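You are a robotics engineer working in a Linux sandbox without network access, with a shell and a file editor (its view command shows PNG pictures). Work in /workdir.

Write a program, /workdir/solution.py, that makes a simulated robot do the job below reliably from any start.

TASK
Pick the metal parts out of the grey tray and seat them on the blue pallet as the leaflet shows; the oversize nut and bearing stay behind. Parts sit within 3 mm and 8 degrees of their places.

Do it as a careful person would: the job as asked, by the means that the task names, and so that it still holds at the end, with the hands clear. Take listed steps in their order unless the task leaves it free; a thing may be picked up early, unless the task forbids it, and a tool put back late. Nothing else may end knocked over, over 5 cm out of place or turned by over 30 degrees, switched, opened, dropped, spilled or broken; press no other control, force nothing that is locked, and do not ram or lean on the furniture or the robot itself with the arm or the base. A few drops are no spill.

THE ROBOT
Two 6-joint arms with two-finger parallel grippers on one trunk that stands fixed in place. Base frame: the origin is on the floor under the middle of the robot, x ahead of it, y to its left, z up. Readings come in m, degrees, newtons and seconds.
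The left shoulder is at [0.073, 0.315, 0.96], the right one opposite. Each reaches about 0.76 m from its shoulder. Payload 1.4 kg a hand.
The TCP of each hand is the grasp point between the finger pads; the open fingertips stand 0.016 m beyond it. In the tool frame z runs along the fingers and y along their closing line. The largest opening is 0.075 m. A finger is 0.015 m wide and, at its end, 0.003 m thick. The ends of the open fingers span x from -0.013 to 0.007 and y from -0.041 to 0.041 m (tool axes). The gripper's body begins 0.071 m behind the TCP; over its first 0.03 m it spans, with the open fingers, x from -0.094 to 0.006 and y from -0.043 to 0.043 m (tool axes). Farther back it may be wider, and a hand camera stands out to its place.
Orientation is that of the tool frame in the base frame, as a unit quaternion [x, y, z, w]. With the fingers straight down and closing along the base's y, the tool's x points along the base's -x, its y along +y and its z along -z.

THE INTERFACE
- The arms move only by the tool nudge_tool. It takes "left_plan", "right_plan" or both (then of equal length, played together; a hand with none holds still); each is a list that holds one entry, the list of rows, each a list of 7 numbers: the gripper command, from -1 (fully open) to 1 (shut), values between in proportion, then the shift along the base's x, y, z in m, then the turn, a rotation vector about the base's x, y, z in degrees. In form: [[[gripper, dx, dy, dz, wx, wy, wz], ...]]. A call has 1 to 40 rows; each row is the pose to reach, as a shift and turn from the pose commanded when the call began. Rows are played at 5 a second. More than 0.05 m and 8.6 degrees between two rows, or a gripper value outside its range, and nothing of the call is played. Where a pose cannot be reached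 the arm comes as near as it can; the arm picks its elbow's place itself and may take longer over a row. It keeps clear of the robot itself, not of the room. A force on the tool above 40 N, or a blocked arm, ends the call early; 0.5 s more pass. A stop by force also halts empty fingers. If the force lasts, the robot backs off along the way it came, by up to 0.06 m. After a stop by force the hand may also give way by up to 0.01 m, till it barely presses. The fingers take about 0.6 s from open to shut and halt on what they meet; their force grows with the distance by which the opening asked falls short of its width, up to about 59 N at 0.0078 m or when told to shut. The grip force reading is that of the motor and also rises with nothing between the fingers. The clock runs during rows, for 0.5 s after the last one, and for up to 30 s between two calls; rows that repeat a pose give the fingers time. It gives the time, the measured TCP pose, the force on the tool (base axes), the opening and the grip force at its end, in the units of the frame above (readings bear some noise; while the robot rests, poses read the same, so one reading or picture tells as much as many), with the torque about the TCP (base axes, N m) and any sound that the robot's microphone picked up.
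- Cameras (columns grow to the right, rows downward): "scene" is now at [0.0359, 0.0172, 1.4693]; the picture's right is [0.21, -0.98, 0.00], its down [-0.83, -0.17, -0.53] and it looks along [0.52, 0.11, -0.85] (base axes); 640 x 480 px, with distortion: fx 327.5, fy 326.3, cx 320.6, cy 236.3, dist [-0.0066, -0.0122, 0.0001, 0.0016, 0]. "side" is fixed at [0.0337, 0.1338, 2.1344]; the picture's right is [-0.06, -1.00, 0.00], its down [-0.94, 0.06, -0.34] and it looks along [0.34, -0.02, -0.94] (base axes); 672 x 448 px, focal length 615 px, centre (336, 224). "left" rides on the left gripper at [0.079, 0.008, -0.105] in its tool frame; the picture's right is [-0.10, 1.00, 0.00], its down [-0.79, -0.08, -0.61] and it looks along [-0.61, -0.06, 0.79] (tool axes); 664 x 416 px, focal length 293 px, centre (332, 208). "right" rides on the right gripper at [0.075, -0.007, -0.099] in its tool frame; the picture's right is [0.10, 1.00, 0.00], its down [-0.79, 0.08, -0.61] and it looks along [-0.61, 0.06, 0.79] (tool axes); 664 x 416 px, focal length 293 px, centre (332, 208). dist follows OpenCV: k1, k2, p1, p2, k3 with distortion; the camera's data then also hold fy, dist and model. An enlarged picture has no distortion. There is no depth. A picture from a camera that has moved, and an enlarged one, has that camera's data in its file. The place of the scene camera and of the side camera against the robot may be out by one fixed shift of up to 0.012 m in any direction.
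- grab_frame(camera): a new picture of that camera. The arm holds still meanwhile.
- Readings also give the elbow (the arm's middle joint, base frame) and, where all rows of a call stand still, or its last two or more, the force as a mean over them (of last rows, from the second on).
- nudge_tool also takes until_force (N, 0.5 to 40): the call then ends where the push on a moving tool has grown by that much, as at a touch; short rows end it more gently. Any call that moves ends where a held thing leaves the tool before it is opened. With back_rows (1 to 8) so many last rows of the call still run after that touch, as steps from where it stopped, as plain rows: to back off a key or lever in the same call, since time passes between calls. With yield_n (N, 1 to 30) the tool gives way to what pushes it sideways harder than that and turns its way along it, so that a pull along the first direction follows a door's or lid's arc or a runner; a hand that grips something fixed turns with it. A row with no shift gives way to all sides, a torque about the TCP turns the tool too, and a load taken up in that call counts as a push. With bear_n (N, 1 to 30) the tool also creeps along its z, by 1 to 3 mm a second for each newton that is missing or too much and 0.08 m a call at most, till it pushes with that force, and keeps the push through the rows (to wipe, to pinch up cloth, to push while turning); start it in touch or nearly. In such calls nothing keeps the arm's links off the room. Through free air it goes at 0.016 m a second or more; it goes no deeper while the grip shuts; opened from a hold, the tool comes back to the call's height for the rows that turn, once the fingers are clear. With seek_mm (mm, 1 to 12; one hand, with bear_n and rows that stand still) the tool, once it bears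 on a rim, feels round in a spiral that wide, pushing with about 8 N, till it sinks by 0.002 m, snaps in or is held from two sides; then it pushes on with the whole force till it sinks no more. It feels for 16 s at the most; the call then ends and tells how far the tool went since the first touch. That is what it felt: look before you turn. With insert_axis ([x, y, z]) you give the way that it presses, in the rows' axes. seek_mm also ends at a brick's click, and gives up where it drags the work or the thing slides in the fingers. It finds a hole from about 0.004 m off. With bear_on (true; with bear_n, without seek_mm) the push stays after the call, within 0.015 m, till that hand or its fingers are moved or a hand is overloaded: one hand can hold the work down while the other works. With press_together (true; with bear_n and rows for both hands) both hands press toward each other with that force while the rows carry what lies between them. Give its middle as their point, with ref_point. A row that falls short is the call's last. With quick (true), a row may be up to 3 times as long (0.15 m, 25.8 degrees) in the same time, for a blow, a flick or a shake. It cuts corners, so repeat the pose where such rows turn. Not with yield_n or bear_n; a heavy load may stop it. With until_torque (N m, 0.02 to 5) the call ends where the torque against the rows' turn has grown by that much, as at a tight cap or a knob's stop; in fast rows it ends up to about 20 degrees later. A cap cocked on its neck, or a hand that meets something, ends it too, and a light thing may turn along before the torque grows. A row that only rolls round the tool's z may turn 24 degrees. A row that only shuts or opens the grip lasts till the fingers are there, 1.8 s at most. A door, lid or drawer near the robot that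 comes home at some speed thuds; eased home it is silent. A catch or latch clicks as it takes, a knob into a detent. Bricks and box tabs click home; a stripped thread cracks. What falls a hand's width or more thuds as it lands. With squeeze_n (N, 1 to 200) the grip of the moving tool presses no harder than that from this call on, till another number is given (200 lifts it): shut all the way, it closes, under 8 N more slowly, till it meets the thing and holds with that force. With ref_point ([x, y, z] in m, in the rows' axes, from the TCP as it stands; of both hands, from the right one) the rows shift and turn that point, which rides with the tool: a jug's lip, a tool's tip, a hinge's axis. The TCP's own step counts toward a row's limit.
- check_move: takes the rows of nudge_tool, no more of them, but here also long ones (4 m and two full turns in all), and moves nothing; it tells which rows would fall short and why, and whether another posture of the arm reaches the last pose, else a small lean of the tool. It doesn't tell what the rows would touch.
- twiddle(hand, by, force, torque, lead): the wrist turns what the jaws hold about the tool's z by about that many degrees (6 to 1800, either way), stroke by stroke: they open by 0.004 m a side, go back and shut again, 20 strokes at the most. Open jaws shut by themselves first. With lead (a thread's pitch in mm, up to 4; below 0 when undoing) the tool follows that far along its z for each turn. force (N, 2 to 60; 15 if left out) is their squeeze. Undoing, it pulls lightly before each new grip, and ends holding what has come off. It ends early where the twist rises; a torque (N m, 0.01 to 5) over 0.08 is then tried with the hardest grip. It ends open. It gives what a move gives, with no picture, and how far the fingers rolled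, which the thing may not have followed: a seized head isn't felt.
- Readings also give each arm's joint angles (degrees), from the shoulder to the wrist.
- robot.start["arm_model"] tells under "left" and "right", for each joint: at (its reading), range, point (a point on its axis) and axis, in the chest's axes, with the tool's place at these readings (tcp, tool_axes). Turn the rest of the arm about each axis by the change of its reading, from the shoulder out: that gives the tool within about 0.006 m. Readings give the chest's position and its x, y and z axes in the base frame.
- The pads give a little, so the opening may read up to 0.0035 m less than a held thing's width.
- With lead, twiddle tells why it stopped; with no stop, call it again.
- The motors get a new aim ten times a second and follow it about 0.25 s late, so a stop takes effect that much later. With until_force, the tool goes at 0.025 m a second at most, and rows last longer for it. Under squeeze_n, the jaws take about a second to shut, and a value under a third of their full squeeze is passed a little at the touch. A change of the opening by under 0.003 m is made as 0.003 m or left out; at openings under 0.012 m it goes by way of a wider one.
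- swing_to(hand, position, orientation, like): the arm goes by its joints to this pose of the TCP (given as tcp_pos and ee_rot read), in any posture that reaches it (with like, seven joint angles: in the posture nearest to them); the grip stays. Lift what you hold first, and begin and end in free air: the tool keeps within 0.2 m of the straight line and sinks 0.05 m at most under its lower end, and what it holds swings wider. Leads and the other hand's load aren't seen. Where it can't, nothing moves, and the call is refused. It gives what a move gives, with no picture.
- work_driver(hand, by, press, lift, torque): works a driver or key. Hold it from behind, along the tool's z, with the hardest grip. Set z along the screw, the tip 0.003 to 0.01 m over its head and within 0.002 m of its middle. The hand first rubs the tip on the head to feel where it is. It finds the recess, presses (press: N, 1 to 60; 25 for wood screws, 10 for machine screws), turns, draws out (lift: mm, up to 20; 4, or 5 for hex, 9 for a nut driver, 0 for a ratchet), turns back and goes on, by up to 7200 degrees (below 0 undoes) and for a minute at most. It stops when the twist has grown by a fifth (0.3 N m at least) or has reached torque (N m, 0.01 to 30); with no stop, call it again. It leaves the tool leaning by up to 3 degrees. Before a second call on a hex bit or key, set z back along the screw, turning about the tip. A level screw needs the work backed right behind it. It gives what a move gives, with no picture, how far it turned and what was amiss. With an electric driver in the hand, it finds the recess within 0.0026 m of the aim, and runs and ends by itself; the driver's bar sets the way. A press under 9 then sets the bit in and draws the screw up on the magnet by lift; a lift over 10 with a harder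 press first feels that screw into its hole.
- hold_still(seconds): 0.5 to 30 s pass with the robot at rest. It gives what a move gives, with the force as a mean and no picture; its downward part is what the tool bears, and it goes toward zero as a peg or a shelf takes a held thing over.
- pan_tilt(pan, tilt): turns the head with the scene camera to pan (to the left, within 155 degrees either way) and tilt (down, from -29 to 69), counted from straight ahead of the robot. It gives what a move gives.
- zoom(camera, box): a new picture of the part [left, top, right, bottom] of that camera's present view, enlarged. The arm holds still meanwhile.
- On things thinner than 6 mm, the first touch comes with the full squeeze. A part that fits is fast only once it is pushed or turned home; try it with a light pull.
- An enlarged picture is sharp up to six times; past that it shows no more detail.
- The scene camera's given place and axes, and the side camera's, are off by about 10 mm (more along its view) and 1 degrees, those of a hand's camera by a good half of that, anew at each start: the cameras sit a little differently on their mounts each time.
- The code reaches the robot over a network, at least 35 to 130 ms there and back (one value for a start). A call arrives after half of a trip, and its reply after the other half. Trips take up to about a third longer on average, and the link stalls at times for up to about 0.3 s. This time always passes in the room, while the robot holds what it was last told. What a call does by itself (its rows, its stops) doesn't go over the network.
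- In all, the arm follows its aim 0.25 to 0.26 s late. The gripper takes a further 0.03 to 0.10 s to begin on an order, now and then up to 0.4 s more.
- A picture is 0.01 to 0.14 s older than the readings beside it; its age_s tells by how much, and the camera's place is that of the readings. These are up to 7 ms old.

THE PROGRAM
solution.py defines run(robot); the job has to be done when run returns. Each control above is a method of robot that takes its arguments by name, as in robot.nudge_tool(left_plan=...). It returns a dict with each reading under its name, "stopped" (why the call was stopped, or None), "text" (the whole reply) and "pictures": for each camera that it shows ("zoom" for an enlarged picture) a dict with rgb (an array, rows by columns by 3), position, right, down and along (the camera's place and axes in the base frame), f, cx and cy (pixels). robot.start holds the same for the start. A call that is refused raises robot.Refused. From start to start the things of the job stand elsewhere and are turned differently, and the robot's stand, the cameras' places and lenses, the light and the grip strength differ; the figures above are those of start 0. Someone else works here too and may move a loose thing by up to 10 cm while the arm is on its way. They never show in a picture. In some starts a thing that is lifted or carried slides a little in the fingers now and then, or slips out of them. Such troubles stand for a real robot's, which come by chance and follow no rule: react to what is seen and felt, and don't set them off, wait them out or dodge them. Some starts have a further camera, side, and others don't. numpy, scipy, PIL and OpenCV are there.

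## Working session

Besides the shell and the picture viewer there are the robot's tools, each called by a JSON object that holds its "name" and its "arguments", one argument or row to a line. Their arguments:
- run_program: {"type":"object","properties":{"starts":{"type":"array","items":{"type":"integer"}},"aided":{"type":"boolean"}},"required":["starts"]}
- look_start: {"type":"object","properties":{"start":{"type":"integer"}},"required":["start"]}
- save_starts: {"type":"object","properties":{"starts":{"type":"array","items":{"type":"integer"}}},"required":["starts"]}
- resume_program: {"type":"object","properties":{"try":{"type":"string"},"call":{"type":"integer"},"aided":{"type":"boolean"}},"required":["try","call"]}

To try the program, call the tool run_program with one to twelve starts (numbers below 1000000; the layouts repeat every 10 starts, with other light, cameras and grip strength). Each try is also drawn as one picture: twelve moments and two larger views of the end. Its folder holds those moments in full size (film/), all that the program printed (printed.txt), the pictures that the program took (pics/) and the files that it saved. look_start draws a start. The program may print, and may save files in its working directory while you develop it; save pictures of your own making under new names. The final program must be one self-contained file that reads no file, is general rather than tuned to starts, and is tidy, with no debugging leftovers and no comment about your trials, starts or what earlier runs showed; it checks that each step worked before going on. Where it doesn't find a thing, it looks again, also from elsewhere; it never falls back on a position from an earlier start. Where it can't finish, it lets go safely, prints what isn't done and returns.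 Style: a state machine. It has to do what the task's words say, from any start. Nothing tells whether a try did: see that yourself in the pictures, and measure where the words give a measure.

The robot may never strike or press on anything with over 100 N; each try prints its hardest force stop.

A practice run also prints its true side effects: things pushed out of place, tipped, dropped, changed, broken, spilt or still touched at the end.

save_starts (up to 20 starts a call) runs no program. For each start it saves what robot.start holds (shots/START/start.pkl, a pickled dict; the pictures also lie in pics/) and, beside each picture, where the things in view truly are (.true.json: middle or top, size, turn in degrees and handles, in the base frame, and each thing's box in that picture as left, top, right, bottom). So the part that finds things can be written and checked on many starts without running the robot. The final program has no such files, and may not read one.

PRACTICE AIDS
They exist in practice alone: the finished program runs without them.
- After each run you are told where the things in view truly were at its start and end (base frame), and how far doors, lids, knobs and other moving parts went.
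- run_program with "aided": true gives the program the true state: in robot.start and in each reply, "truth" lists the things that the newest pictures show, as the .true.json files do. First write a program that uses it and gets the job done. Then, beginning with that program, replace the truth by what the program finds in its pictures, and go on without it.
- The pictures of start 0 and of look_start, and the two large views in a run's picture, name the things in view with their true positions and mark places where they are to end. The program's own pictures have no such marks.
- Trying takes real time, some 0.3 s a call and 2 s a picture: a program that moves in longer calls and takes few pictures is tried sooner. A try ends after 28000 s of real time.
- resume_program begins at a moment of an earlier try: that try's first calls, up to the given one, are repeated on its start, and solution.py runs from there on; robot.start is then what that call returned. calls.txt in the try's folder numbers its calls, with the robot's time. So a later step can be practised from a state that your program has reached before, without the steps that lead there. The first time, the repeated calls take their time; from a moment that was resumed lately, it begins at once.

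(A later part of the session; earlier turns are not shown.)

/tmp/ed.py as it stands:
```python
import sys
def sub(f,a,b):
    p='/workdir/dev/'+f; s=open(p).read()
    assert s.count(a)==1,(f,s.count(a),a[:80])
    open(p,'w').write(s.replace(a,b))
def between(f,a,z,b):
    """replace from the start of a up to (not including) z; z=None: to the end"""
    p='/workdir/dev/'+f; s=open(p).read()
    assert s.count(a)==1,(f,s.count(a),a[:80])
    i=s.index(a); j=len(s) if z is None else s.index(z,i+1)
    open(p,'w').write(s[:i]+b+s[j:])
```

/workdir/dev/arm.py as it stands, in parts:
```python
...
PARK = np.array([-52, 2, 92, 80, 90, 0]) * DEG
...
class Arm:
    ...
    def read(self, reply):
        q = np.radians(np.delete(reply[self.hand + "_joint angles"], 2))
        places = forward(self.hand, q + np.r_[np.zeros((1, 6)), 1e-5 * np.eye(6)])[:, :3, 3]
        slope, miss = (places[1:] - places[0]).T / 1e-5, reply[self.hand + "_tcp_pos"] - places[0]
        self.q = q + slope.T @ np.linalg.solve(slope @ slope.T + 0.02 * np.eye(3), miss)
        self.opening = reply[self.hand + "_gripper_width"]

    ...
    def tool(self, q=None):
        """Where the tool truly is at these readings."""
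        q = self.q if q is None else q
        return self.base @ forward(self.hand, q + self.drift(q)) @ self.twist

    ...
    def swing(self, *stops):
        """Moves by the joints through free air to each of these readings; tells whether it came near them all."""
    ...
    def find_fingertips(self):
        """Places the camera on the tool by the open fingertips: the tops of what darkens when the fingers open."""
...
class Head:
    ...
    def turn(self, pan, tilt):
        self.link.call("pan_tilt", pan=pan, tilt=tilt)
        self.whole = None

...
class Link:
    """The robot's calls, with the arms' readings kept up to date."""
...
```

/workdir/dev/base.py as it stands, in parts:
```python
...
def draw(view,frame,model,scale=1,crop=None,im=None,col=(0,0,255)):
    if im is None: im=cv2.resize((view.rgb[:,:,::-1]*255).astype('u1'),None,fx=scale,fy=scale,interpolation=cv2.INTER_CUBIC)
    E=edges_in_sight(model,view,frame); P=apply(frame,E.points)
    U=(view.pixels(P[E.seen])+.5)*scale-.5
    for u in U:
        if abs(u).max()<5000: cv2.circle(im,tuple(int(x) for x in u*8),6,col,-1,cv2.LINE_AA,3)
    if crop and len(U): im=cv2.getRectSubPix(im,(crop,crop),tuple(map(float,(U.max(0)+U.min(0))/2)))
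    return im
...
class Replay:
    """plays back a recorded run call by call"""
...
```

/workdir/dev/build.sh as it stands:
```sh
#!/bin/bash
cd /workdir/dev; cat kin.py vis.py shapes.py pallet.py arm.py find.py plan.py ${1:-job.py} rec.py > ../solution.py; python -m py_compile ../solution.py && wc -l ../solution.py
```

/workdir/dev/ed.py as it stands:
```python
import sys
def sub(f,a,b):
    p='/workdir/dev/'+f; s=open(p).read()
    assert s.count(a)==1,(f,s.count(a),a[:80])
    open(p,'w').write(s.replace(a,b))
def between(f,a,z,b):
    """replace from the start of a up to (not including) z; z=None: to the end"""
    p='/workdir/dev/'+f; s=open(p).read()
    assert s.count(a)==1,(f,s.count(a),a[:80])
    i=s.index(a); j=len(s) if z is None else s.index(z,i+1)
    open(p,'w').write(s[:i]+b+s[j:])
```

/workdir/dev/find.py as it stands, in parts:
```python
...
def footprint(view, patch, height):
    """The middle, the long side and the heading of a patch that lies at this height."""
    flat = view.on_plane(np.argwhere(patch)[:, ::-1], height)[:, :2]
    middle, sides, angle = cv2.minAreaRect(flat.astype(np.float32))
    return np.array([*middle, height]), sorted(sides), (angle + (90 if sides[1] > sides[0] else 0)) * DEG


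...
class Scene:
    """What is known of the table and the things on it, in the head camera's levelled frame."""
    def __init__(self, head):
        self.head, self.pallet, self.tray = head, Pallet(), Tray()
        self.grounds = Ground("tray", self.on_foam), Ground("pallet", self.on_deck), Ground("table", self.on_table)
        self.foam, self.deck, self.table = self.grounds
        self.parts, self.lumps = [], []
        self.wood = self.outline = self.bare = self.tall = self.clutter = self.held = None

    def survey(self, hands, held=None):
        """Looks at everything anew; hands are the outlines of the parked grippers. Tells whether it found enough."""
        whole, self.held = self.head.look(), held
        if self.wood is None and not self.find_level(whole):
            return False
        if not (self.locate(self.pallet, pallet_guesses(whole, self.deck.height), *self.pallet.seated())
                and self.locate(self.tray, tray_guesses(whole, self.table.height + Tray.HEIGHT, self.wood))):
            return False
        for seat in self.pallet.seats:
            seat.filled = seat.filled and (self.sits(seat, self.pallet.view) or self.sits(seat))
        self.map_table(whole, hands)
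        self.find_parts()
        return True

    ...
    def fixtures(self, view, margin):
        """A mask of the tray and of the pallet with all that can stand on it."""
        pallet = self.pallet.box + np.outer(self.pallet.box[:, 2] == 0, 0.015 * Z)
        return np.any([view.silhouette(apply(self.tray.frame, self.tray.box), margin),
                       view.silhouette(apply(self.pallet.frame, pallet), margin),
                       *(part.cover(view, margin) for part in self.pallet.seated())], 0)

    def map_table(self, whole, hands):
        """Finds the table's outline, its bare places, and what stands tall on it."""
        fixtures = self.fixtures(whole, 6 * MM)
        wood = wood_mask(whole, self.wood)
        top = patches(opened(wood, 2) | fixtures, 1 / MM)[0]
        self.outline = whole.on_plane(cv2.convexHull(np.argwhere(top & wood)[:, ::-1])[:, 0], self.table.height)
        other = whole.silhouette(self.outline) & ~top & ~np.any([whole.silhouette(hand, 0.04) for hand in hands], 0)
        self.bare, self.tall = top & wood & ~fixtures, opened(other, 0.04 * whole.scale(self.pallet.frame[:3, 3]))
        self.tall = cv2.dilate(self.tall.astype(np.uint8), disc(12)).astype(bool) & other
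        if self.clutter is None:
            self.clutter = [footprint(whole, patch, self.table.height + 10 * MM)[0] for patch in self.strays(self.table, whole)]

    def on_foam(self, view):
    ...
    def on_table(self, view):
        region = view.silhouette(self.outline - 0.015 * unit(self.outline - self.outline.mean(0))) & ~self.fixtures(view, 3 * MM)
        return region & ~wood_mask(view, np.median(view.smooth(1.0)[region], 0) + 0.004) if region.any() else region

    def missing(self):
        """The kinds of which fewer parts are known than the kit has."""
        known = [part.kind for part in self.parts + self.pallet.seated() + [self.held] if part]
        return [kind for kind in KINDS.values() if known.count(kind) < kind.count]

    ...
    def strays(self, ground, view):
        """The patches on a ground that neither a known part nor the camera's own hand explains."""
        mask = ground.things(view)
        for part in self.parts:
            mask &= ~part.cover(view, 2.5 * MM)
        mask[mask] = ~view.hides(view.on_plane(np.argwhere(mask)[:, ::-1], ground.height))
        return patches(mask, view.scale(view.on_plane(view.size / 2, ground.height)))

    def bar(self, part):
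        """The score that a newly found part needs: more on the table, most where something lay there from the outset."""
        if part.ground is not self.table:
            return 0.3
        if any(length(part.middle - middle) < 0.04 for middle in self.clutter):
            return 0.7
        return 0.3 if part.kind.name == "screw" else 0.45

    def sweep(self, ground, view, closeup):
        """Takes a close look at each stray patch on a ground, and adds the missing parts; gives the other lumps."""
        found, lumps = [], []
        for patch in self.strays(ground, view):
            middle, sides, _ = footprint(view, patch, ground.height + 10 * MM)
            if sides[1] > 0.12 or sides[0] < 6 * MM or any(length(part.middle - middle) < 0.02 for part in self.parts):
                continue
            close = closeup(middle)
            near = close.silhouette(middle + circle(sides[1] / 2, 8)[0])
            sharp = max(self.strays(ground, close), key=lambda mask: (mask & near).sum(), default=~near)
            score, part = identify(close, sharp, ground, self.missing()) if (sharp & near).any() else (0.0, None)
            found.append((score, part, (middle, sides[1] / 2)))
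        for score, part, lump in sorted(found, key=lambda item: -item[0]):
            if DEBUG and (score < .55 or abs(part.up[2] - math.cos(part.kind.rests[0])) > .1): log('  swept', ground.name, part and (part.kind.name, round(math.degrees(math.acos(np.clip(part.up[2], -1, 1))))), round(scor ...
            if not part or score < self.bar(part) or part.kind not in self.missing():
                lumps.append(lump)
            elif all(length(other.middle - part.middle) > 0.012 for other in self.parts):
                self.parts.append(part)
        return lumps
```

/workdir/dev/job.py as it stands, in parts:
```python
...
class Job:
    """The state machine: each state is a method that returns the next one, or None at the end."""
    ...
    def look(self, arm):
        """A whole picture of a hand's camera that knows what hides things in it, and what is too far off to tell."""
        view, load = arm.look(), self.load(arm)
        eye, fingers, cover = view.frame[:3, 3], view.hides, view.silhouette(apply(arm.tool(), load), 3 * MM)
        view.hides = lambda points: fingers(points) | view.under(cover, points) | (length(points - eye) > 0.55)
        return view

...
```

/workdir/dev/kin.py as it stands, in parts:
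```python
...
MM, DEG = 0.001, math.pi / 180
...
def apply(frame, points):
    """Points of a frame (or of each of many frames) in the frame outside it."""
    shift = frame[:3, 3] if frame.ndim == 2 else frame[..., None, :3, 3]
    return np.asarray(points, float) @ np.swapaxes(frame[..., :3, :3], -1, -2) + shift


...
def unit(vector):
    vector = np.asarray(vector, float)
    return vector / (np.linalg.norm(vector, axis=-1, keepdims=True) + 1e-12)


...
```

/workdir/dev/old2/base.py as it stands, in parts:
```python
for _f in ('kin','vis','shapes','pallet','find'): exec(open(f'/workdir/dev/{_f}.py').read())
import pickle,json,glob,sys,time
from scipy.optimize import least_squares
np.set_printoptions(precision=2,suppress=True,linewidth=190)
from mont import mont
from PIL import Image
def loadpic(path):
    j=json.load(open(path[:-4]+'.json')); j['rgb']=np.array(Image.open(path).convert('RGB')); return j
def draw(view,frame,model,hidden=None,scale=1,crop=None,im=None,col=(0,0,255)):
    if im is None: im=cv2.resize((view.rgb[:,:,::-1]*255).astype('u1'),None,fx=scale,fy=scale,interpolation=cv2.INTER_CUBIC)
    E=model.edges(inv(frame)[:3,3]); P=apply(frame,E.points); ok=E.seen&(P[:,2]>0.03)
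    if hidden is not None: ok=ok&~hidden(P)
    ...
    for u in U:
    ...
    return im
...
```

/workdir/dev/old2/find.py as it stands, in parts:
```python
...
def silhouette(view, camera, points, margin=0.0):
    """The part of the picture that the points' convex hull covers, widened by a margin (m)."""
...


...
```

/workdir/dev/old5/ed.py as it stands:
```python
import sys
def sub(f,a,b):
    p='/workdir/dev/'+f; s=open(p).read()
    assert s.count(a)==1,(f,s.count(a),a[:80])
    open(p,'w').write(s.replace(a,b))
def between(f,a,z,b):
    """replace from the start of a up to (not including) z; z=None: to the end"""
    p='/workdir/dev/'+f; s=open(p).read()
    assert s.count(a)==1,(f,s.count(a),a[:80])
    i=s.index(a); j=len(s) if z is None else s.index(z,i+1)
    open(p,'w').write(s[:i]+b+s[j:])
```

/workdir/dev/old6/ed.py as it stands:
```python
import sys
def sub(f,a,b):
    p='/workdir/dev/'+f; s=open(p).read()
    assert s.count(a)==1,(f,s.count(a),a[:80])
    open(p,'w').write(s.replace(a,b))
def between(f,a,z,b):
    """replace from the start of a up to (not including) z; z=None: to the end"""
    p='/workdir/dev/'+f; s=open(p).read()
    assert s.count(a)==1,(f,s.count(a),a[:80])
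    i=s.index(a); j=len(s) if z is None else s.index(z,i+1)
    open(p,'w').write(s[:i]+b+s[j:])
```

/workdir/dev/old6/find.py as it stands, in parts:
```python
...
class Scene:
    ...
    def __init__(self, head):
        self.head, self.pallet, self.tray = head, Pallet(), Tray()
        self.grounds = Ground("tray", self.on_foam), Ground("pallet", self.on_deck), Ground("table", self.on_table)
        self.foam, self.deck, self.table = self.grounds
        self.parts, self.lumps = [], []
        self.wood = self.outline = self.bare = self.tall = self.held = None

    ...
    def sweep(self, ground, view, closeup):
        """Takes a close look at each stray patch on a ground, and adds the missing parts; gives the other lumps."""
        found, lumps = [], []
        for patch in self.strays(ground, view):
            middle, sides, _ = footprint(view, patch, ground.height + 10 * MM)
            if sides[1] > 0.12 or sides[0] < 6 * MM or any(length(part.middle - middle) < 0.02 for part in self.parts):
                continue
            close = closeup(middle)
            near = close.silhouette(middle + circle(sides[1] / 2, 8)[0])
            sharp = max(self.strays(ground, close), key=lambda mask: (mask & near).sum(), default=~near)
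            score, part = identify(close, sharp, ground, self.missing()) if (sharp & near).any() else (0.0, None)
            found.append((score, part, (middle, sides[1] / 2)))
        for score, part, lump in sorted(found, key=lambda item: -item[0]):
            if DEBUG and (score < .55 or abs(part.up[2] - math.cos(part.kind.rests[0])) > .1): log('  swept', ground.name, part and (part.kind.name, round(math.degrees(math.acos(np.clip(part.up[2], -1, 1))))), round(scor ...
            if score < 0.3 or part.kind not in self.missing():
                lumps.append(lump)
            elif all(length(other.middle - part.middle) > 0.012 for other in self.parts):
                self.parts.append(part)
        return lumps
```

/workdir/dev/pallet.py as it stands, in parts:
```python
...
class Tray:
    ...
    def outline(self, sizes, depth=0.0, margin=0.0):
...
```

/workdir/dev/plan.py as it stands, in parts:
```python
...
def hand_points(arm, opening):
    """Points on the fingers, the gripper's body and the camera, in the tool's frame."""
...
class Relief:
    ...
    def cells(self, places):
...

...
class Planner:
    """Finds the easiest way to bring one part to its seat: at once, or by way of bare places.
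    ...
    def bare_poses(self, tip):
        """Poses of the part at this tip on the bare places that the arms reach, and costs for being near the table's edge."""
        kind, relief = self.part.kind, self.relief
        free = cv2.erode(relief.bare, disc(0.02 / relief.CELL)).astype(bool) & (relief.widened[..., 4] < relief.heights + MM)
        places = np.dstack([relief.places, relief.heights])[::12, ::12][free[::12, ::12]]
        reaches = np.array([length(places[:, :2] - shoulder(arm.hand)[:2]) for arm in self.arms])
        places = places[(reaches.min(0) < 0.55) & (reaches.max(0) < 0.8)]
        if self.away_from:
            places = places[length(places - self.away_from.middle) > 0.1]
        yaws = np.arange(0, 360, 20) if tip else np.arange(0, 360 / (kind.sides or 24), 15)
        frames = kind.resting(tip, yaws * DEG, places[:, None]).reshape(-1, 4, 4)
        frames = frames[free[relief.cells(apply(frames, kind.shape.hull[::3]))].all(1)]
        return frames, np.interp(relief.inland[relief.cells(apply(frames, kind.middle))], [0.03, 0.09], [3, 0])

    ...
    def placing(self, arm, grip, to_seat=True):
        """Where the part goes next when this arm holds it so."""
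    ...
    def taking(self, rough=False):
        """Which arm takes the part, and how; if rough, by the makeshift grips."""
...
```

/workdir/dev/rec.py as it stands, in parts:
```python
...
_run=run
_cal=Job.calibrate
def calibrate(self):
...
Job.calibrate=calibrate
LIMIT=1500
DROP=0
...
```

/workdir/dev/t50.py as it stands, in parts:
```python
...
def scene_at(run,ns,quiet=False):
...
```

```bash
cd /workdir/dev && cat kin.py | sed -n 1,170p; grep -hE "PROBED|ONTOP|on top" ../runs/024_*/log.txt | sort | uniq -c | sort -rn | awk '{$2="";print}' | head -40
```

```text
"""Seats the drive kit's parts from the grey tray on the blue pallet, in the leaflet's order.

A state machine (class Job) surveys the table with the head camera, plans one move, carries it out under the hand
cameras and surveys again. Lengths are in metres and angles in radians; poses are 4 x 4 matrices.
"""
import collections
import functools
import itertools
import math

import cv2
import numpy as np
from scipy.optimize import least_squares
from scipy.spatial import cKDTree
from scipy.spatial.transform import Rotation

# ---------------------------------------------------------------- geometry

MM, DEG = 0.001, math.pi / 180
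X, Y, Z = np.eye(3)


def rot(vectors):
    """Rotation matrices of rotation vectors."""
    vectors = np.asarray(vectors, float)
    if vectors.ndim == 1:
        return cv2.Rodrigues(vectors)[0]
    return Rotation.from_rotvec(vectors.reshape(-1, 3)).as_matrix().reshape(vectors.shape + (3,))


def rotvec(matrix):
    return Rotation.from_matrix(matrix).as_rotvec()


def about(axis, angles):
    """Rotation matrices for angles about one unit axis."""
    cross = np.cross(np.eye(3), axis)
    return np.eye(3) + np.multiply.outer(np.sin(angles), cross) + np.multiply.outer(1 - np.cos(angles), cross @ cross)


def pose(matrix=np.eye(3), shift=(0, 0, 0)):
    out = np.zeros(np.broadcast_shapes(np.shape(matrix)[:-2], np.shape(shift)[:-1]) + (4, 4))
    out[..., :3, :3], out[..., :3, 3], out[..., 3, 3] = matrix, shift, 1
    return out


def inv(frame):
    back = np.swapaxes(frame[..., :3, :3], -1, -2)
    return pose(back, -(back @ frame[..., :3, 3:])[..., 0])


def apply(frame, points):
    """Points of a frame (or of each of many frames) in the frame outside it."""
    shift = frame[:3, 3] if frame.ndim == 2 else frame[..., None, :3, 3]
    return np.asarray(points, float) @ np.swapaxes(frame[..., :3, :3], -1, -2) + shift


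def raised(frame, height):
    return pose(shift=np.multiply.outer(height, Z)) @ frame


def turned(frame, matrix):
    """The frame turned about its own origin, by a rotation given in the outer axes."""
    return pose(matrix @ frame[..., :3, :3], frame[..., :3, 3])


def moved(frame, step):
    return frame @ pose(rot(step[..., 3:]), step[..., :3])


def step_between(frame, other):
    change = inv(frame) @ other
    return np.concatenate([change[..., :3, 3], rotvec(change[..., :3, :3])], -1)


def unit(vector):
    vector = np.asarray(vector, float)
    return vector / (np.linalg.norm(vector, axis=-1, keepdims=True) + 1e-12)


def length(vector):
    return np.linalg.norm(vector, axis=-1)


def onto(vector, other):
    """The shortest rotation that takes one direction onto another."""
    axis = np.cross(vector, other)
    return rot(unit(axis) * math.atan2(length(axis), np.dot(vector, other)))


def levelled(frame):
    return turned(frame, onto(frame[:3, 2], Z))


def span(reach, step):
    """Values from -reach to reach, with zero among them."""
    return np.arange(-int(reach / step + 0.01), int(reach / step + 0.01) + 1) * step


def grid(*axes):
    return np.stack(np.meshgrid(*axes, indexing="ij"), -1).reshape(-1, len(axes))


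def corners(half_sizes):
    return grid(*[[-half, half] for half in half_sizes])


# ---------------------------------------------------------------- kinematics

SIDE = {"left": -1.0, "right": 1.0}
DOWN = np.diag([-1.0, 1.0, -1.0])
UPPER, FORE, FORE_SKEW = 0.264, math.hypot(0.245, 0.06), math.atan2(0.06, 0.245)
WRIST, HAND, CRANK = 0.074, 0.1663, 0.044
LOW = np.array([-148, -88, 2, -88, 2, -118]) * DEG
HIGH = np.array([75, 118, 175, 88, 178, 118]) * DEG
BULK = np.vstack([grid([-0.094, 0.006], [-0.052, 0.052], [-0.065, -0.175]), grid([0.1], [-0.02, 0.02], [-0.11]),
                  grid([0], [-0.04, 0.04], [0.016])])


def shoulder(hand):
    return np.array([0.06, -0.3 * SIDE[hand], 0.96])


def links(hand, q):
    """The frames of the six joints and of the tool, for joint angles."""
    s, frames, frame = SIDE[hand], [], pose(shift=shoulder(hand))
    axes = (s * Z, Y, Y, Y, -s * X, -s * Z)
    steps = (0 * X, 0.02 * X, UPPER * Z, [0.245, 0, 0.06], -WRIST * Z, 0 * X)
    for axis, step, turn in zip(axes, steps, np.moveaxis(q - np.array([0, 0, 90, 90, 90, 0]) * DEG, -1, 0)):
        frame = frame @ pose(about(axis, turn), step)
        frames.append(frame)
    return frames + [frame @ pose(DOWN, [-CRANK, 0, -HAND])]


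def forward(hand, q):
    return links(hand, q)[-1]


def inverse(hand, tools):
    """Joint angles (elbow up) for tool poses; not a number beyond the arm's length."""
    s, axes = SIDE[hand], tools[..., :3, :3]
    x, y, z = np.moveaxis(tools[..., :3, 3] + axes @ [-CRANK, 0, -HAND] - shoulder(hand), -1, 0)
    yaw = np.arctan2(y, x)
    cos, sin = np.cos(yaw)[..., None], np.sin(yaw)[..., None]
    outward, across = cos * axes[..., 0, :] + sin * axes[..., 1, :], cos * axes[..., 1, :] - sin * axes[..., 0, :]
    roll = -np.arcsin(np.clip(across[..., 2], -1, 1))
    pitch = np.arctan2(-outward[..., 2], -axes[..., 2, 2])
    spin = np.arctan2(across[..., 0], across[..., 1])
    reach, height = np.hypot(x, y) - 0.02 + WRIST * np.sin(pitch), z + WRIST * np.cos(pitch)
    bend = (reach ** 2 + height ** 2 - UPPER ** 2 - FORE ** 2) / (2 * UPPER * FORE)
    bend = np.arccos(np.where(np.abs(bend) <= 1, bend, np.nan))
    lean = np.arctan2(reach, height) - np.arctan2(FORE * np.sin(bend), UPPER + FORE * np.cos(bend))
    elbow = bend + FORE_SKEW
    return np.stack([s * yaw, lean, elbow, pitch - lean - elbow + math.pi, math.pi / 2 + s * roll, s * spin], -1)


def within_range(q, margin):
    """Whether joint angles keep this margin to their limits, and a wider one to a straight elbow."""
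    return ((q > LOW + margin) & (q < HIGH - margin)).all(-1) & (q[..., 2] > FORE_SKEW + 0.14 + 3 * margin)


def cramped(hand, q, margin=0.0):
    """Whether the hand would come too near the robot's own trunk at these joint angles."""
    x, y, z = np.moveaxis(apply(forward(hand, q), BULK), -1, 0)
    return ((x < 0.175 + margin - 0.02 * (z > 0.92)) & (np.abs(y) < 0.5) & (z < 1.12)).any(-1)


def tool_turn(yaw, pitch):
    """Fingers down, leaning by pitch toward the direction yaw, closing line level."""
    return about(Z, yaw) @ about(-Y, pitch) @ DOWN
3  PROBED [] []
3  ONTOP []
2  PROBED [] []
2  ONTOP []
1  PROBED [] []
1  ONTOP []
1  on top nut bearing 0.45
1  PROBED ['screw'] []
1  ONTOP ['screw']
1  on top nut oversize nut 0.49
1  on top nut bearing 0.48
1  PROBED [] []
1  ONTOP []
1  PROBED [] []
1  PROBED ['screw'] []
1  ONTOP []
1  ONTOP ['screw']
```

```bash
cd /workdir/dev && cat > /tmp/e6.py <<'EOF'
from ed import *
sub('plan.py',"relief.inland[relief.cells(apply(frames, kind.middle))], [0.03, 0.09], [3, 0])","relief.inland[relief.cells(frames[:, :3, 3])], [0.03, 0.09], [3, 0])")
EOF
PYTHONPATH=. python /tmp/e6.py; for r in ../runs/024_*; do grep -A6 " PROBE$" $r/log.txt | grep -E "swept|PROBED" | sed "s|^|${r##*/} |"; done | cut -c1-140
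```

```text
(no output)
```

```bash
cd /workdir/dev && for r in ../runs/024_*; do grep -E "swept|PROBED" $r/log.txt | head -8| sed "s|^|${r##*/} |"; done | cut -c1-140; sed -n 1,30p ../runs/024_start53/log.txt | cut -c1-120
```

```text
024_start46 21 PROBED [] []
024_start47 25 PROBED [] []
024_start48 28 PROBED [] []
024_start49 24 PROBED [] []
024_start50 21 PROBED [] []
024_start51 25 PROBED ['screw'] []
024_start52 22 PROBED [] []
024_start53 22 PROBED ['screw'] []
024_start54 21 PROBED [] []
024_start55 25 PROBED [] []
0 prepare
13 survey
21 calibrate
21 PROBE
22   sits screw 0.04 0.58 0.73
22   sits screw 0.02 0.09 1.0
22   sits bush 0.04 1.49 0.67
22   sits bush 0.02 0.75 0.64
22   sits collar 0.15 1.78 0.54
22   sits collar 0.19 1.67 0.54
22   sits pulley 0.06 0.3 0.83
22   sits bearing 0.14 0.3 1.0
22   sits nut 0.12 1.4 1.0
22   sits nut 0.13 0.91 1.0
22   sits key 0.37 2.41 1.0
22   sits key 0.41 2.64 1.0
22 PROBED ['screw'] []
22 ONTOP ['screw']
25   pallet  0.89 [-2.8 -2.5 18.9  0.9 -0.   1.9] 1377.23
28   pallet  0.92 [-0.4 -0.   3.9  0.2 -0.1 -0.1] 1831.41
31   pallet  0.88 [-1.7 -1.7  0.5 -0.2  0.1 -0.3] 1555.45
34   pallet  0.90 [ 0.2  1.3 -0.9  0.2 -0.6  0.1] 1717.47
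36   pallet  0.91 [ 0.3  0.8 -1.1 -0.4  0.   0.3] 1645.04
40   pallet  0.89 [-1.1 -7.2 15.5  1.  -2.7  2.9] 1037.09
42   pallet  0.90 [-6.3  0.8 -4.  -1.9  0.4  0.5] 390.76
45   pallet  0.88 [2.  2.3 1.4 0.2 0.6 0.3] 400.81
47   pallet  0.81 [-3.8  0.5  1.5 -0.9 -0.9  0.2] 323.3
51   pallet  0.92 [-5.3 -2.8 -0.   0.8 -0.2  0. ] 283.19
55   pallet  0.90 [-4.4  0.6 -1.2 -0.5  0.8 -0.3] 1542.91
58   pallet  0.92 [-2.4 -1.8 -0.6  0.2 -0.2  0.3] 1764.63
```

```bash
cd /workdir/dev && export OMP_NUM_THREADS=1 && cat > t51.py <<'EOF'
from t50 import *
ims=[]
for run in sys.argv[1].split(','):
    sc=scene_at(run,[])
    print('clutter',np.round(sc.clutter,3))
    parts=sc.parts; sc.parts=[]
    def note(what,name,view,part,fit,*m):
        if what=='identify' and m[0][3]>.25: print(name,fit.share,m[0],part.middle); ims.append(draw(view,part.frame,part,1,300))
    import t50; t50.note=note
    sc.sweep(sc.table,sc.head.whole,sc.head.closeup)
    ims.append(cv2.resize((sc.head.whole.rgb[:,:,::-1]*255).astype('u1'),(400,300)))
cv2.imwrite('/tmp/a.jpg',np.hstack(ims[:6]))
EOF
python t51.py 024_start51,024_start53
```

```text
024_start51 14 True 7s missing [] filled 0 []
clutter [[ 0.782 -0.249  0.737]
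 [ 0.388 -0.791  0.737]
 [ 0.213  0.011  0.737]]
screw 0.34411420822143557 [ 1.     0.893  0.464  0.255 86.2  ] [ 0.381 -0.781  0.734]
screw 0.875095546245575 [ 1.     0.972  0.466  0.771 86.2  ] [ 0.382 -0.784  0.734]
bearing 0.8652950677934496 [0.999 1.    0.671 0.864 0.   ] [0.399 0.116 0.827]
pulley 0.8132512288420747 [1.    1.    0.932 0.813 0.   ] [0.469 0.087 0.833]
oversize nut 0.3742664840612144 [1.    0.915 0.948 0.314 0.   ] [0.468 0.089 0.829]
oversize bearing 0.3271218652224069 [1.    1.    0.525 0.327 0.   ] [0.47  0.087 0.827]
oversize bearing 0.8719141491477923 [1.    1.    0.587 0.872 0.   ] [ 0.54  -0.014  0.827]
key 0.7754299258235949 [1.    1.    0.761 0.775 0.   ] [ 0.403 -0.073  0.826]
pulley 0.3688999196166774 [1.    0.97  0.5   0.347 0.   ] [ 0.392 -0.003  0.833]
oversize nut 0.7928293765103162 [1.    1.    0.594 0.793 0.   ] [ 0.392 -0.008  0.829]
key 0.7847373173648104 [1.    1.    0.671 0.785 0.   ] [0.543 0.11  0.826]
bush 0.9205639009022605 [0.927 1.    0.778 0.853 0.   ] [0.476 0.015 0.833]
bush 0.8813196989190485 [0.937 1.    0.763 0.826 0.   ] [0.548 0.18  0.833]
collar 0.7187365347607453 [0.998 1.    0.72  0.717 0.   ] [0.405 0.05  0.827]
nut 0.7582822490482659 [1.    1.    0.623 0.758 0.   ] [0.392 0.18  0.827]
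screw 0.8471700549125671 [ 1.     1.     0.563  0.847 86.2  ] [ 0.471 -0.06   0.828]
screw 0.4089554931436266 [ 1.     0.858  0.491  0.296 86.2  ] [ 0.47  -0.062  0.828]
key 0.3750023566055716 [1.    0.985 0.383 0.279 0.   ] [ 0.478 -0.058  0.826]
collar 0.7820560328397029 [0.998 1.    0.656 0.78  0.   ] [ 0.549 -0.08   0.827]
screw 0.3183663845062256 [ 1.     0.984  0.525  0.308 86.2  ] [0.472 0.167 0.828]
screw 0.8409366011619568 [ 1.     0.999  0.544  0.839 86.2  ] [0.472 0.167 0.828]
key 0.38035661765398115 [1.    0.98  0.361 0.264 0.   ] [0.478 0.167 0.826]
nut 0.8301890614067797 [1.    1.    0.611 0.83  0.   ] [0.554 0.05  0.827]
024_start53 14 True 6s missing [] filled 0 []
clutter [[ 0.805 -0.449  0.766]
 [ 0.387 -0.748  0.766]
 [ 0.254  0.02   0.766]]
screw 0.8388464450836182 [ 1.     0.966  0.659  0.782 86.2  ] [ 0.382 -0.739  0.764]
key 0.33107466688866155 [1.    0.917 0.512 0.278 0.   ] [ 0.394 -0.758  0.762]
```

View /tmp/a.jpg

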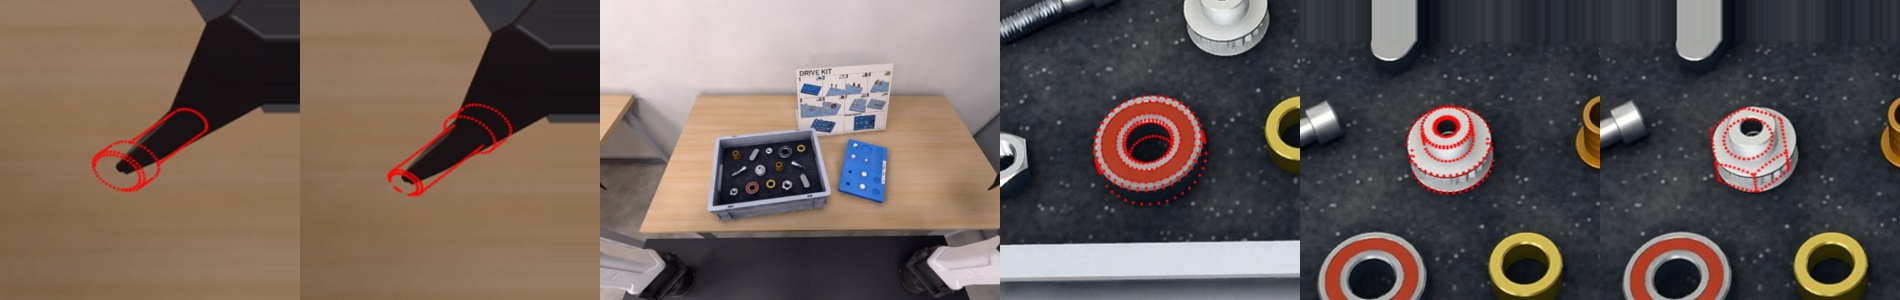

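```bash
cd /workdir/dev && sed -n 1,120p vis.py
```

```text
# ---------------------------------------------------------------- pictures

GAMMA = 2.2
ANY, BRIGHT_IN, DARK_IN, BLUE_IN, BLUE_OUT = range(5)


class View:
    """One picture with its lens, the camera's pose, and a test for what the camera's own hand hides."""

    def __init__(self, picture):
        self.rgb = np.ascontiguousarray(picture["rgb"][:, :, :3]).astype(np.float32) / 255
        self.focal = np.array([picture["f"], picture.get("fy", picture["f"])], float)
        self.centre = np.array([picture["cx"], picture["cy"]], float)
        self.size = np.array(self.rgb.shape[1::-1])
        axes = np.array([picture["right"], picture["down"], picture["along"]], float).T
        self.frame = pose(Rotation.from_matrix(axes).as_matrix(), picture["position"])
        if picture.get("dist") is not None:
            lens = np.array([[self.focal[0], 0, self.centre[0]], [0, self.focal[1], self.centre[1]], [0, 0, 1]])
            self.rgb = cv2.undistort(self.rgb, lens, np.array(picture["dist"], float))
        self.blurred = {}
        self.hides = lambda points: np.zeros(len(points), bool)

    def smooth(self, sigma):
        if sigma not in self.blurred:
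            self.blurred[sigma] = cv2.GaussianBlur(self.rgb ** GAMMA, (0, 0), sigma)
        return self.blurred[sigma]

    def inside(self, points):
        return (points - self.frame[:3, 3]) @ self.frame[:3, :3]

    def pixels(self, points):
        points = self.inside(points)
        return points[..., :2] / np.maximum(points[..., 2:], 1e-3) * self.focal + self.centre

    def scale(self, points):
        """Pixels per metre at these points."""
        return self.focal[0] / np.maximum(self.inside(points)[..., 2], 0.02)

    def rays(self, pixels):
        flat = (np.asarray(pixels, float) - self.centre) / self.focal
        return np.concatenate([flat, np.ones_like(flat[..., :1])], -1)

    def on_plane(self, pixels, height):
        """Where the pixels' rays meet the level plane at that height."""
        rays = self.rays(pixels) @ self.frame[:3, :3].T
        return self.frame[:3, 3] + rays * (height - self.frame[2, 3]) / np.minimum(rays[..., 2:], -1e-3)

    def holds(self, pixels, margin=0.0):
        return ((pixels >= margin) & (pixels <= self.size - 1 - margin)).all(-1)

    def sample(self, pixels, sigma=0.7):
        pixels = np.asarray(pixels, np.float32)
        return cv2.remap(self.smooth(sigma), pixels[..., 0], pixels[..., 1], cv2.INTER_LINEAR,
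                         borderMode=cv2.BORDER_REPLICATE)

    def silhouette(self, points, margin=0.0):
        """A mask of what the points' convex hull covers, widened by a margin (m)."""
        mask, depth = np.zeros(self.rgb.shape[:2], np.uint8), self.inside(points)[:, 2:] - 0.02
        front = depth[:, 0] > 0
        if front.any():
            ahead, share = points[front, None], depth[front, None] / (depth[front, None] - depth[~front])
            points = np.vstack([points[front], *(ahead + share * (points[~front] - ahead))])
            outline = cv2.convexHull(np.round(np.clip(self.pixels(points), -3e4, 3e4) * 8).astype(np.int32))
            cv2.fillConvexPoly(mask, outline, 1, cv2.LINE_8, 3)
            if margin:
                width = 2 * min(round(margin * self.scale(points[:front.sum()].mean(0))), 99) + 1
                cv2.polylines(mask, [outline], True, 1, width, cv2.LINE_8, 3)
        return mask.astype(bool)

    def under(self, mask, points):
        """Which points lie under a mask of the picture."""
        columns, rows = np.clip(self.pixels(points), 0, self.size - 1).astype(int).T
        return mask[rows, columns]


class Edges:
    """Sample points on a model's edges, each with the edge's run, its outer side and its look."""

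    def __init__(self):
        self.groups = []

    def add(self, points, along, out, look, seen=True, weight=1.0):
        n = len(points)
        self.groups.append([np.broadcast_to(v, shape) for v, shape in (
            (points, (n, 3)), (along, (n, 3)), (out, (n, 3)), (look, n), (seen, n), (weight, n))])

    def done(self):
        self.points, self.along, self.out, self.look, self.seen, self.weight = (
            np.concatenate(column) for column in zip(*self.groups))
        return self


def circle(radius, count):
    turn = (np.arange(count) + 0.5) * 2 * math.pi / count
    out = np.stack([np.cos(turn), np.sin(turn), 0 * turn], 1)
    return radius * out, out


def polygon(vertices, spacing, margin):
    """Points along a counter-clockwise polygon, clear of its corners, and their outward normals."""
    points, outs = [], []
    vertices = np.c_[vertices, np.zeros(len(vertices))]
    for a, b, count in zip(vertices, np.roll(vertices, -1, 0), spacing):
        run = unit(b - a)
        points.append(np.linspace(a + margin * run, b - margin * run, count))
        outs.append(np.tile(np.cross(run, Z), (count, 1)))
    return np.vstack(points), np.vstack(outs)


def rectangle(long, wide, counts, margin):
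    return polygon(np.array([[1, -1], [1, 1], [-1, 1], [-1, -1]]) * [long / 2, wide / 2],
                   [counts[1], counts[0]] * 2, margin)


def hexagon(flats, count, margin):
    turn = np.arange(6) * math.pi / 3
    return polygon(np.c_[np.cos(turn), np.sin(turn)] * flats / math.sqrt(3), [count] * 6, margin)
```

```bash
cd /workdir/dev && export OMP_NUM_THREADS=1 && cat > /tmp/e7.py <<'EOF'
from ed import *
sub('find.py',"""        if self.clutter is None:
            self.clutter = [footprint(whole, patch, self.table.height + 10 * MM)[0] for patch in self.strays(self.table, whole)]
""","")
sub('find.py',"self.tall = self.clutter = self.held = None","self.tall = self.held = None")
sub('find.py',"self.parts, self.lumps = [], []\n        self.wood","self.parts, self.lumps, self.hands = [], [], []\n        self.wood")
between('find.py',"    def bar(self, part):","    def sweep(self, ground, view, closeup):","")
sub('find.py',"""            if not part or score < self.bar(part) or part.kind not in self.missing():
""","""            if score < 0.3 or part.kind not in self.missing():
""")
sub('find.py',"whole, self.held = self.head.look(), held","whole, self.hands, self.held = self.head.look(), hands, held")
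sub('find.py',"self.map_table(whole, hands)","self.map_table(whole)")
sub('find.py',"def map_table(self, whole, hands):","def map_table(self, whole):")
sub('find.py',"~top & ~np.any([whole.silhouette(hand, 0.04) for hand in hands], 0)","~top & ~self.grippers(whole)")
sub('find.py',"""    def map_table(self, whole):""","""    def grippers(self, view):
        return np.any([view.silhouette(hand, 0.04) for hand in self.hands], 0)

    def map_table(self, whole):""")
sub('find.py',"""        region = view.silhouette(self.outline - 0.015 * unit(self.outline - self.outline.mean(0))) & ~self.fixtures(view, 3 * MM)
""","""        region = view.silhouette(self.outline - 0.015 * unit(self.outline - self.outline.mean(0)))
        region &= ~self.fixtures(view, 3 * MM) & ~self.grippers(view)
""")
EOF
PYTHONPATH=. python /tmp/e7.py && cat ed.py && grep -n "def sweep" -B3 find.py && cat > t52.py <<'EOF'
# planner smoke test on a recorded survey
from t50 import *
import t50
run=sys.argv[1]
r=Replay('/workdir/runs/'+run); link=Link(r); sc=Scene(link.head)
for arm in link.arms:
    arm.swing(np.array([-25,-5,88,55,90,0])*DEG); ok=arm.find_fingertips(); arm.swing(PARK)
link.head.turn(0,55)
print(sc.survey([apply(a.tool(),hand_points(a,a.opening)) for a in link.arms]),len(sc.parts))
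print([footprint(sc.head.whole,p,.75)[0] for p in sc.strays(sc.table,sc.head.whole)])
for seat in sc.pallet.seats[::2]:
    part=next(p for p in sc.parts if p.kind is seat.kind)
    for rough in (False,True):
        t=time.time(); m=Planner(link.arms,sc,part,seat).taking(rough); print(seat.kind.name,rough,round(m.cost,1),'%.1fs'%(time.time()-t),end='; ')
    t=time.time(); pl=Planner(link.arms,sc,part,seat,away_from=sc.parts[0]); m=pl.taking(); print('aside',round(m.cost,1),pl.placing(m.arm,m.grip).frame[:3,3],'%.1fs'%(time.time()-t))
EOF
python t52.py 024_start53
```

```text
import sys
def sub(f,a,b):
    p='/workdir/dev/'+f; s=open(p).read()
    assert s.count(a)==1,(f,s.count(a),a[:80])
    open(p,'w').write(s.replace(a,b))
def between(f,a,z,b):
    """replace from the start of a up to (not including) z; z=None: to the end"""
    p='/workdir/dev/'+f; s=open(p).read()
    assert s.count(a)==1,(f,s.count(a),a[:80])
    i=s.index(a); j=len(s) if z is None else s.index(z,i+1)
    open(p,'w').write(s[:i]+b+s[j:])
369-        mask[mask] = ~view.hides(view.on_plane(np.argwhere(mask)[:, ::-1], ground.height))
370-        return patches(mask, view.scale(view.on_plane(view.size / 2, ground.height)))
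371-
372:    def sweep(self, ground, view, closeup):
True 14
[array([ 0.822, -0.459,  0.75 ]), array([0.259, 0.023, 0.75 ])]
screw False 8.4 0.8s; screw True 0.5 0.4s; aside 9.2 [ 0.312 -0.412  0.762] 1.1s
bush False 0.6 0.8s; bush True 0.5 0.8s; aside 4.3 [ 0.576 -0.224  0.756] 0.7s
collar False 1.2 0.1s; collar True 2.7 0.6s; aside 5.1 [ 0.6   -0.248  0.756] 0.6s
pulley False 1.8 0.8s; pulley True 0.0 0.6s; aside 4.4 [0.456 0.088 0.82 ] 0.7s
nut False 2.6 0.6s; nut True 2.3 0.4s; aside 5.9 [ 0.552 -0.224  0.756] 0.5s
key False 7.3 0.8s; key True 1.5 0.6s; aside 7.3 [ 0.288 -0.224  0.756] 0.9s
```

```bash
cd /workdir/dev && ./build.sh
```

```text
2176 ../solution.py
```

{"name": "run_program", "arguments": {
  "starts": [51,53],
  "aided": true
}}

```text
start 51: the program ran to its end; ended at 967 s after 543 calls; force stops 0; side effects: none; picture: runs/025_start51/film.png
truly, at the start (base frame, m): kit pallet middle [0.451, -0.28, 0.761], turned -18.0 degrees; cap screw middle [0.405, 0.219, 0.812], turned 16.0 degrees; cap screw middle [0.431, -0.006, 0.812], turned -7.0 degrees; bronze bush middle [0.478, 0.241, 0.817], turned -83.0 degrees; bronze bush middle [0.426, 0.069, 0.817], turned -83.0 degrees; shaft collar middle [0.51, -0.017, 0.811], turned 117.0 degrees; shaft collar middle [0.352, 0.096, 0.811], turned -8.0 degrees; toothed pulley middle [0.411, 0.14, 0.817], turned -83.0 degrees; ball bearing middle [0.338, 0.16, 0.811], turned -83.0 degrees; steel nut middle [0.499, 0.113, 0.811], turned -69.0 degrees; steel nut middle [0.323, 0.223, 0.811], turned -42.0 degrees; parallel key middle [0.481, 0.171, 0.81], turned -21.0 degrees; parallel key middle [0.364, -0.028, 0.81], turned 21.0 degrees; oversize nut middle [0.346,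 0.036, 0.813], turned -63.0 degrees; leaflet middle [0.743, -0.211, 0.873], turned -83.0 degrees; oversize bearing middle [0.494, 0.048, 0.811], turned -83.0 degrees
truly, at the end (base frame, m): kit pallet middle [0.451, -0.28, 0.761], turned -18.0 degrees; cap screw middle [0.429, -0.217, 0.775], turned -6.0 degrees; cap screw middle [0.377, -0.199, 0.775], turned 0.0 degrees; bronze bush middle [0.555, -0.257, 0.777], turned -66.0 degrees; bronze bush middle [0.496, -0.238, 0.777], turned -175.0 degrees; shaft collar middle [0.412, -0.268, 0.772], turned 142.0 degrees; shaft collar middle [0.359, -0.25, 0.772], turned 0.0 degrees; toothed pulley middle [0.476, -0.288, 0.778], turned -145.0 degrees; ball bearing middle [0.539, -0.307, 0.767], turned -95.0 degrees; steel nut middle [0.391, -0.318, 0.766], turned -18.0 degrees; steel nut middle [0.342, -0.301, 0.766], turned -139.0 degrees; parallel key middle [0.518, -0.359, 0.767], turned -18.0 degrees; parallel key middle [0.451, -0.338, 0.767], turned -18.0 degrees
All twelve parts are seated.
real 802 cpu 155

start 53: the program ran to its end; ended at 927 s after 527 calls; force stops 0; side effects: none; picture: runs/025_start53/film.png
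truly, at the start (base frame, m): kit pallet middle [0.433, -0.393, 0.761], turned 93.0 degrees; cap screw middle [0.474, 0.161, 0.812], turned 9.0 degrees; cap screw middle [0.472, -0.065, 0.812], turned -14.0 degrees; bronze bush middle [0.549, 0.174, 0.817], turned -90.0 degrees; bronze bush middle [0.477, 0.01, 0.817], turned -90.0 degrees; shaft collar middle [0.549, -0.086, 0.811], turned 110.0 degrees; shaft collar middle [0.406, 0.045, 0.811], turned -15.0 degrees; toothed pulley middle [0.47, 0.082, 0.817], turned -90.0 degrees; ball bearing middle [0.4, 0.111, 0.811], turned -90.0 degrees; steel nut middle [0.554, 0.044, 0.811], turned -76.0 degrees; steel nut middle [0.393, 0.175, 0.811], turned -49.0 degrees; parallel key middle [0.544, 0.104, 0.81], turned -28.0 degrees; parallel key middle [0.403, -0.079, 0.81], turned 14.0 degrees; oversize nut middle [0.393, -0.013, 0.813], turned -70.0 degrees; oversize bearing middle [0.541, -0.02, 0.811], turned -90.0 degrees; grey picking tray middle [0.468, 0.046, 0.799], turned 0.0 degrees
truly, at the end (base frame, m): kit pallet middle [0.433, -0.393, 0.761], turned 93.0 degrees; cap screw middle [0.385, -0.492, 0.775], turned 75.0 degrees; cap screw middle [0.382, -0.435, 0.775], turned 23.0 degrees; bronze bush middle [0.374, -0.304, 0.777], turned -63.0 degrees; bronze bush middle [0.377, -0.365, 0.777], turned -27.0 degrees; shaft collar middle [0.435, -0.432, 0.772], turned -78.0 degrees; shaft collar middle [0.438, -0.489, 0.772], turned -94.0 degrees; toothed pulley middle [0.432, -0.366, 0.778], turned -148.0 degrees; ball bearing middle [0.426, -0.301, 0.767], turned 14.0 degrees; steel nut middle [0.492, -0.488, 0.766], turned 93.0 degrees; steel nut middle [0.49, -0.436, 0.766], turned -147.0 degrees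; parallel key middle [0.482, -0.301, 0.767], turned 93.0 degrees; parallel key middle [0.485, -0.372, 0.767], turned -87.0 degrees
All twelve parts are seated.
real 775 cpu 148
```

```bash
cd /workdir/dev && python judge.py '025_*'; grep -hE "PROBED|ONTOP" ../runs/025_*/log.txt; python - <<'EOF'
import re
s=open('/workdir/dev/rec.py').read()
i=s.index('_cal=Job.calibrate'); j=s.index('LIMIT=1500')
open('/workdir/dev/rec.py','w').write(s[:i]+s[j:])
EOF
./build.sh; du -sh ../runs; df -h /workdir | tail -1
```

```text
025_start51 calls 543 OK [] [] All twelve parts are seated. real 802 cpu 155
025_start53 calls 527 OK [] [] All twelve parts are seated. real 775 cpu 148
24 PROBED [] []
24 ONTOP []
21 PROBED [] []
21 ONTOP []
2167 ../solution.py
4.3G	../runs
/dev/vda        252G  6.0G   76G   8% /
```

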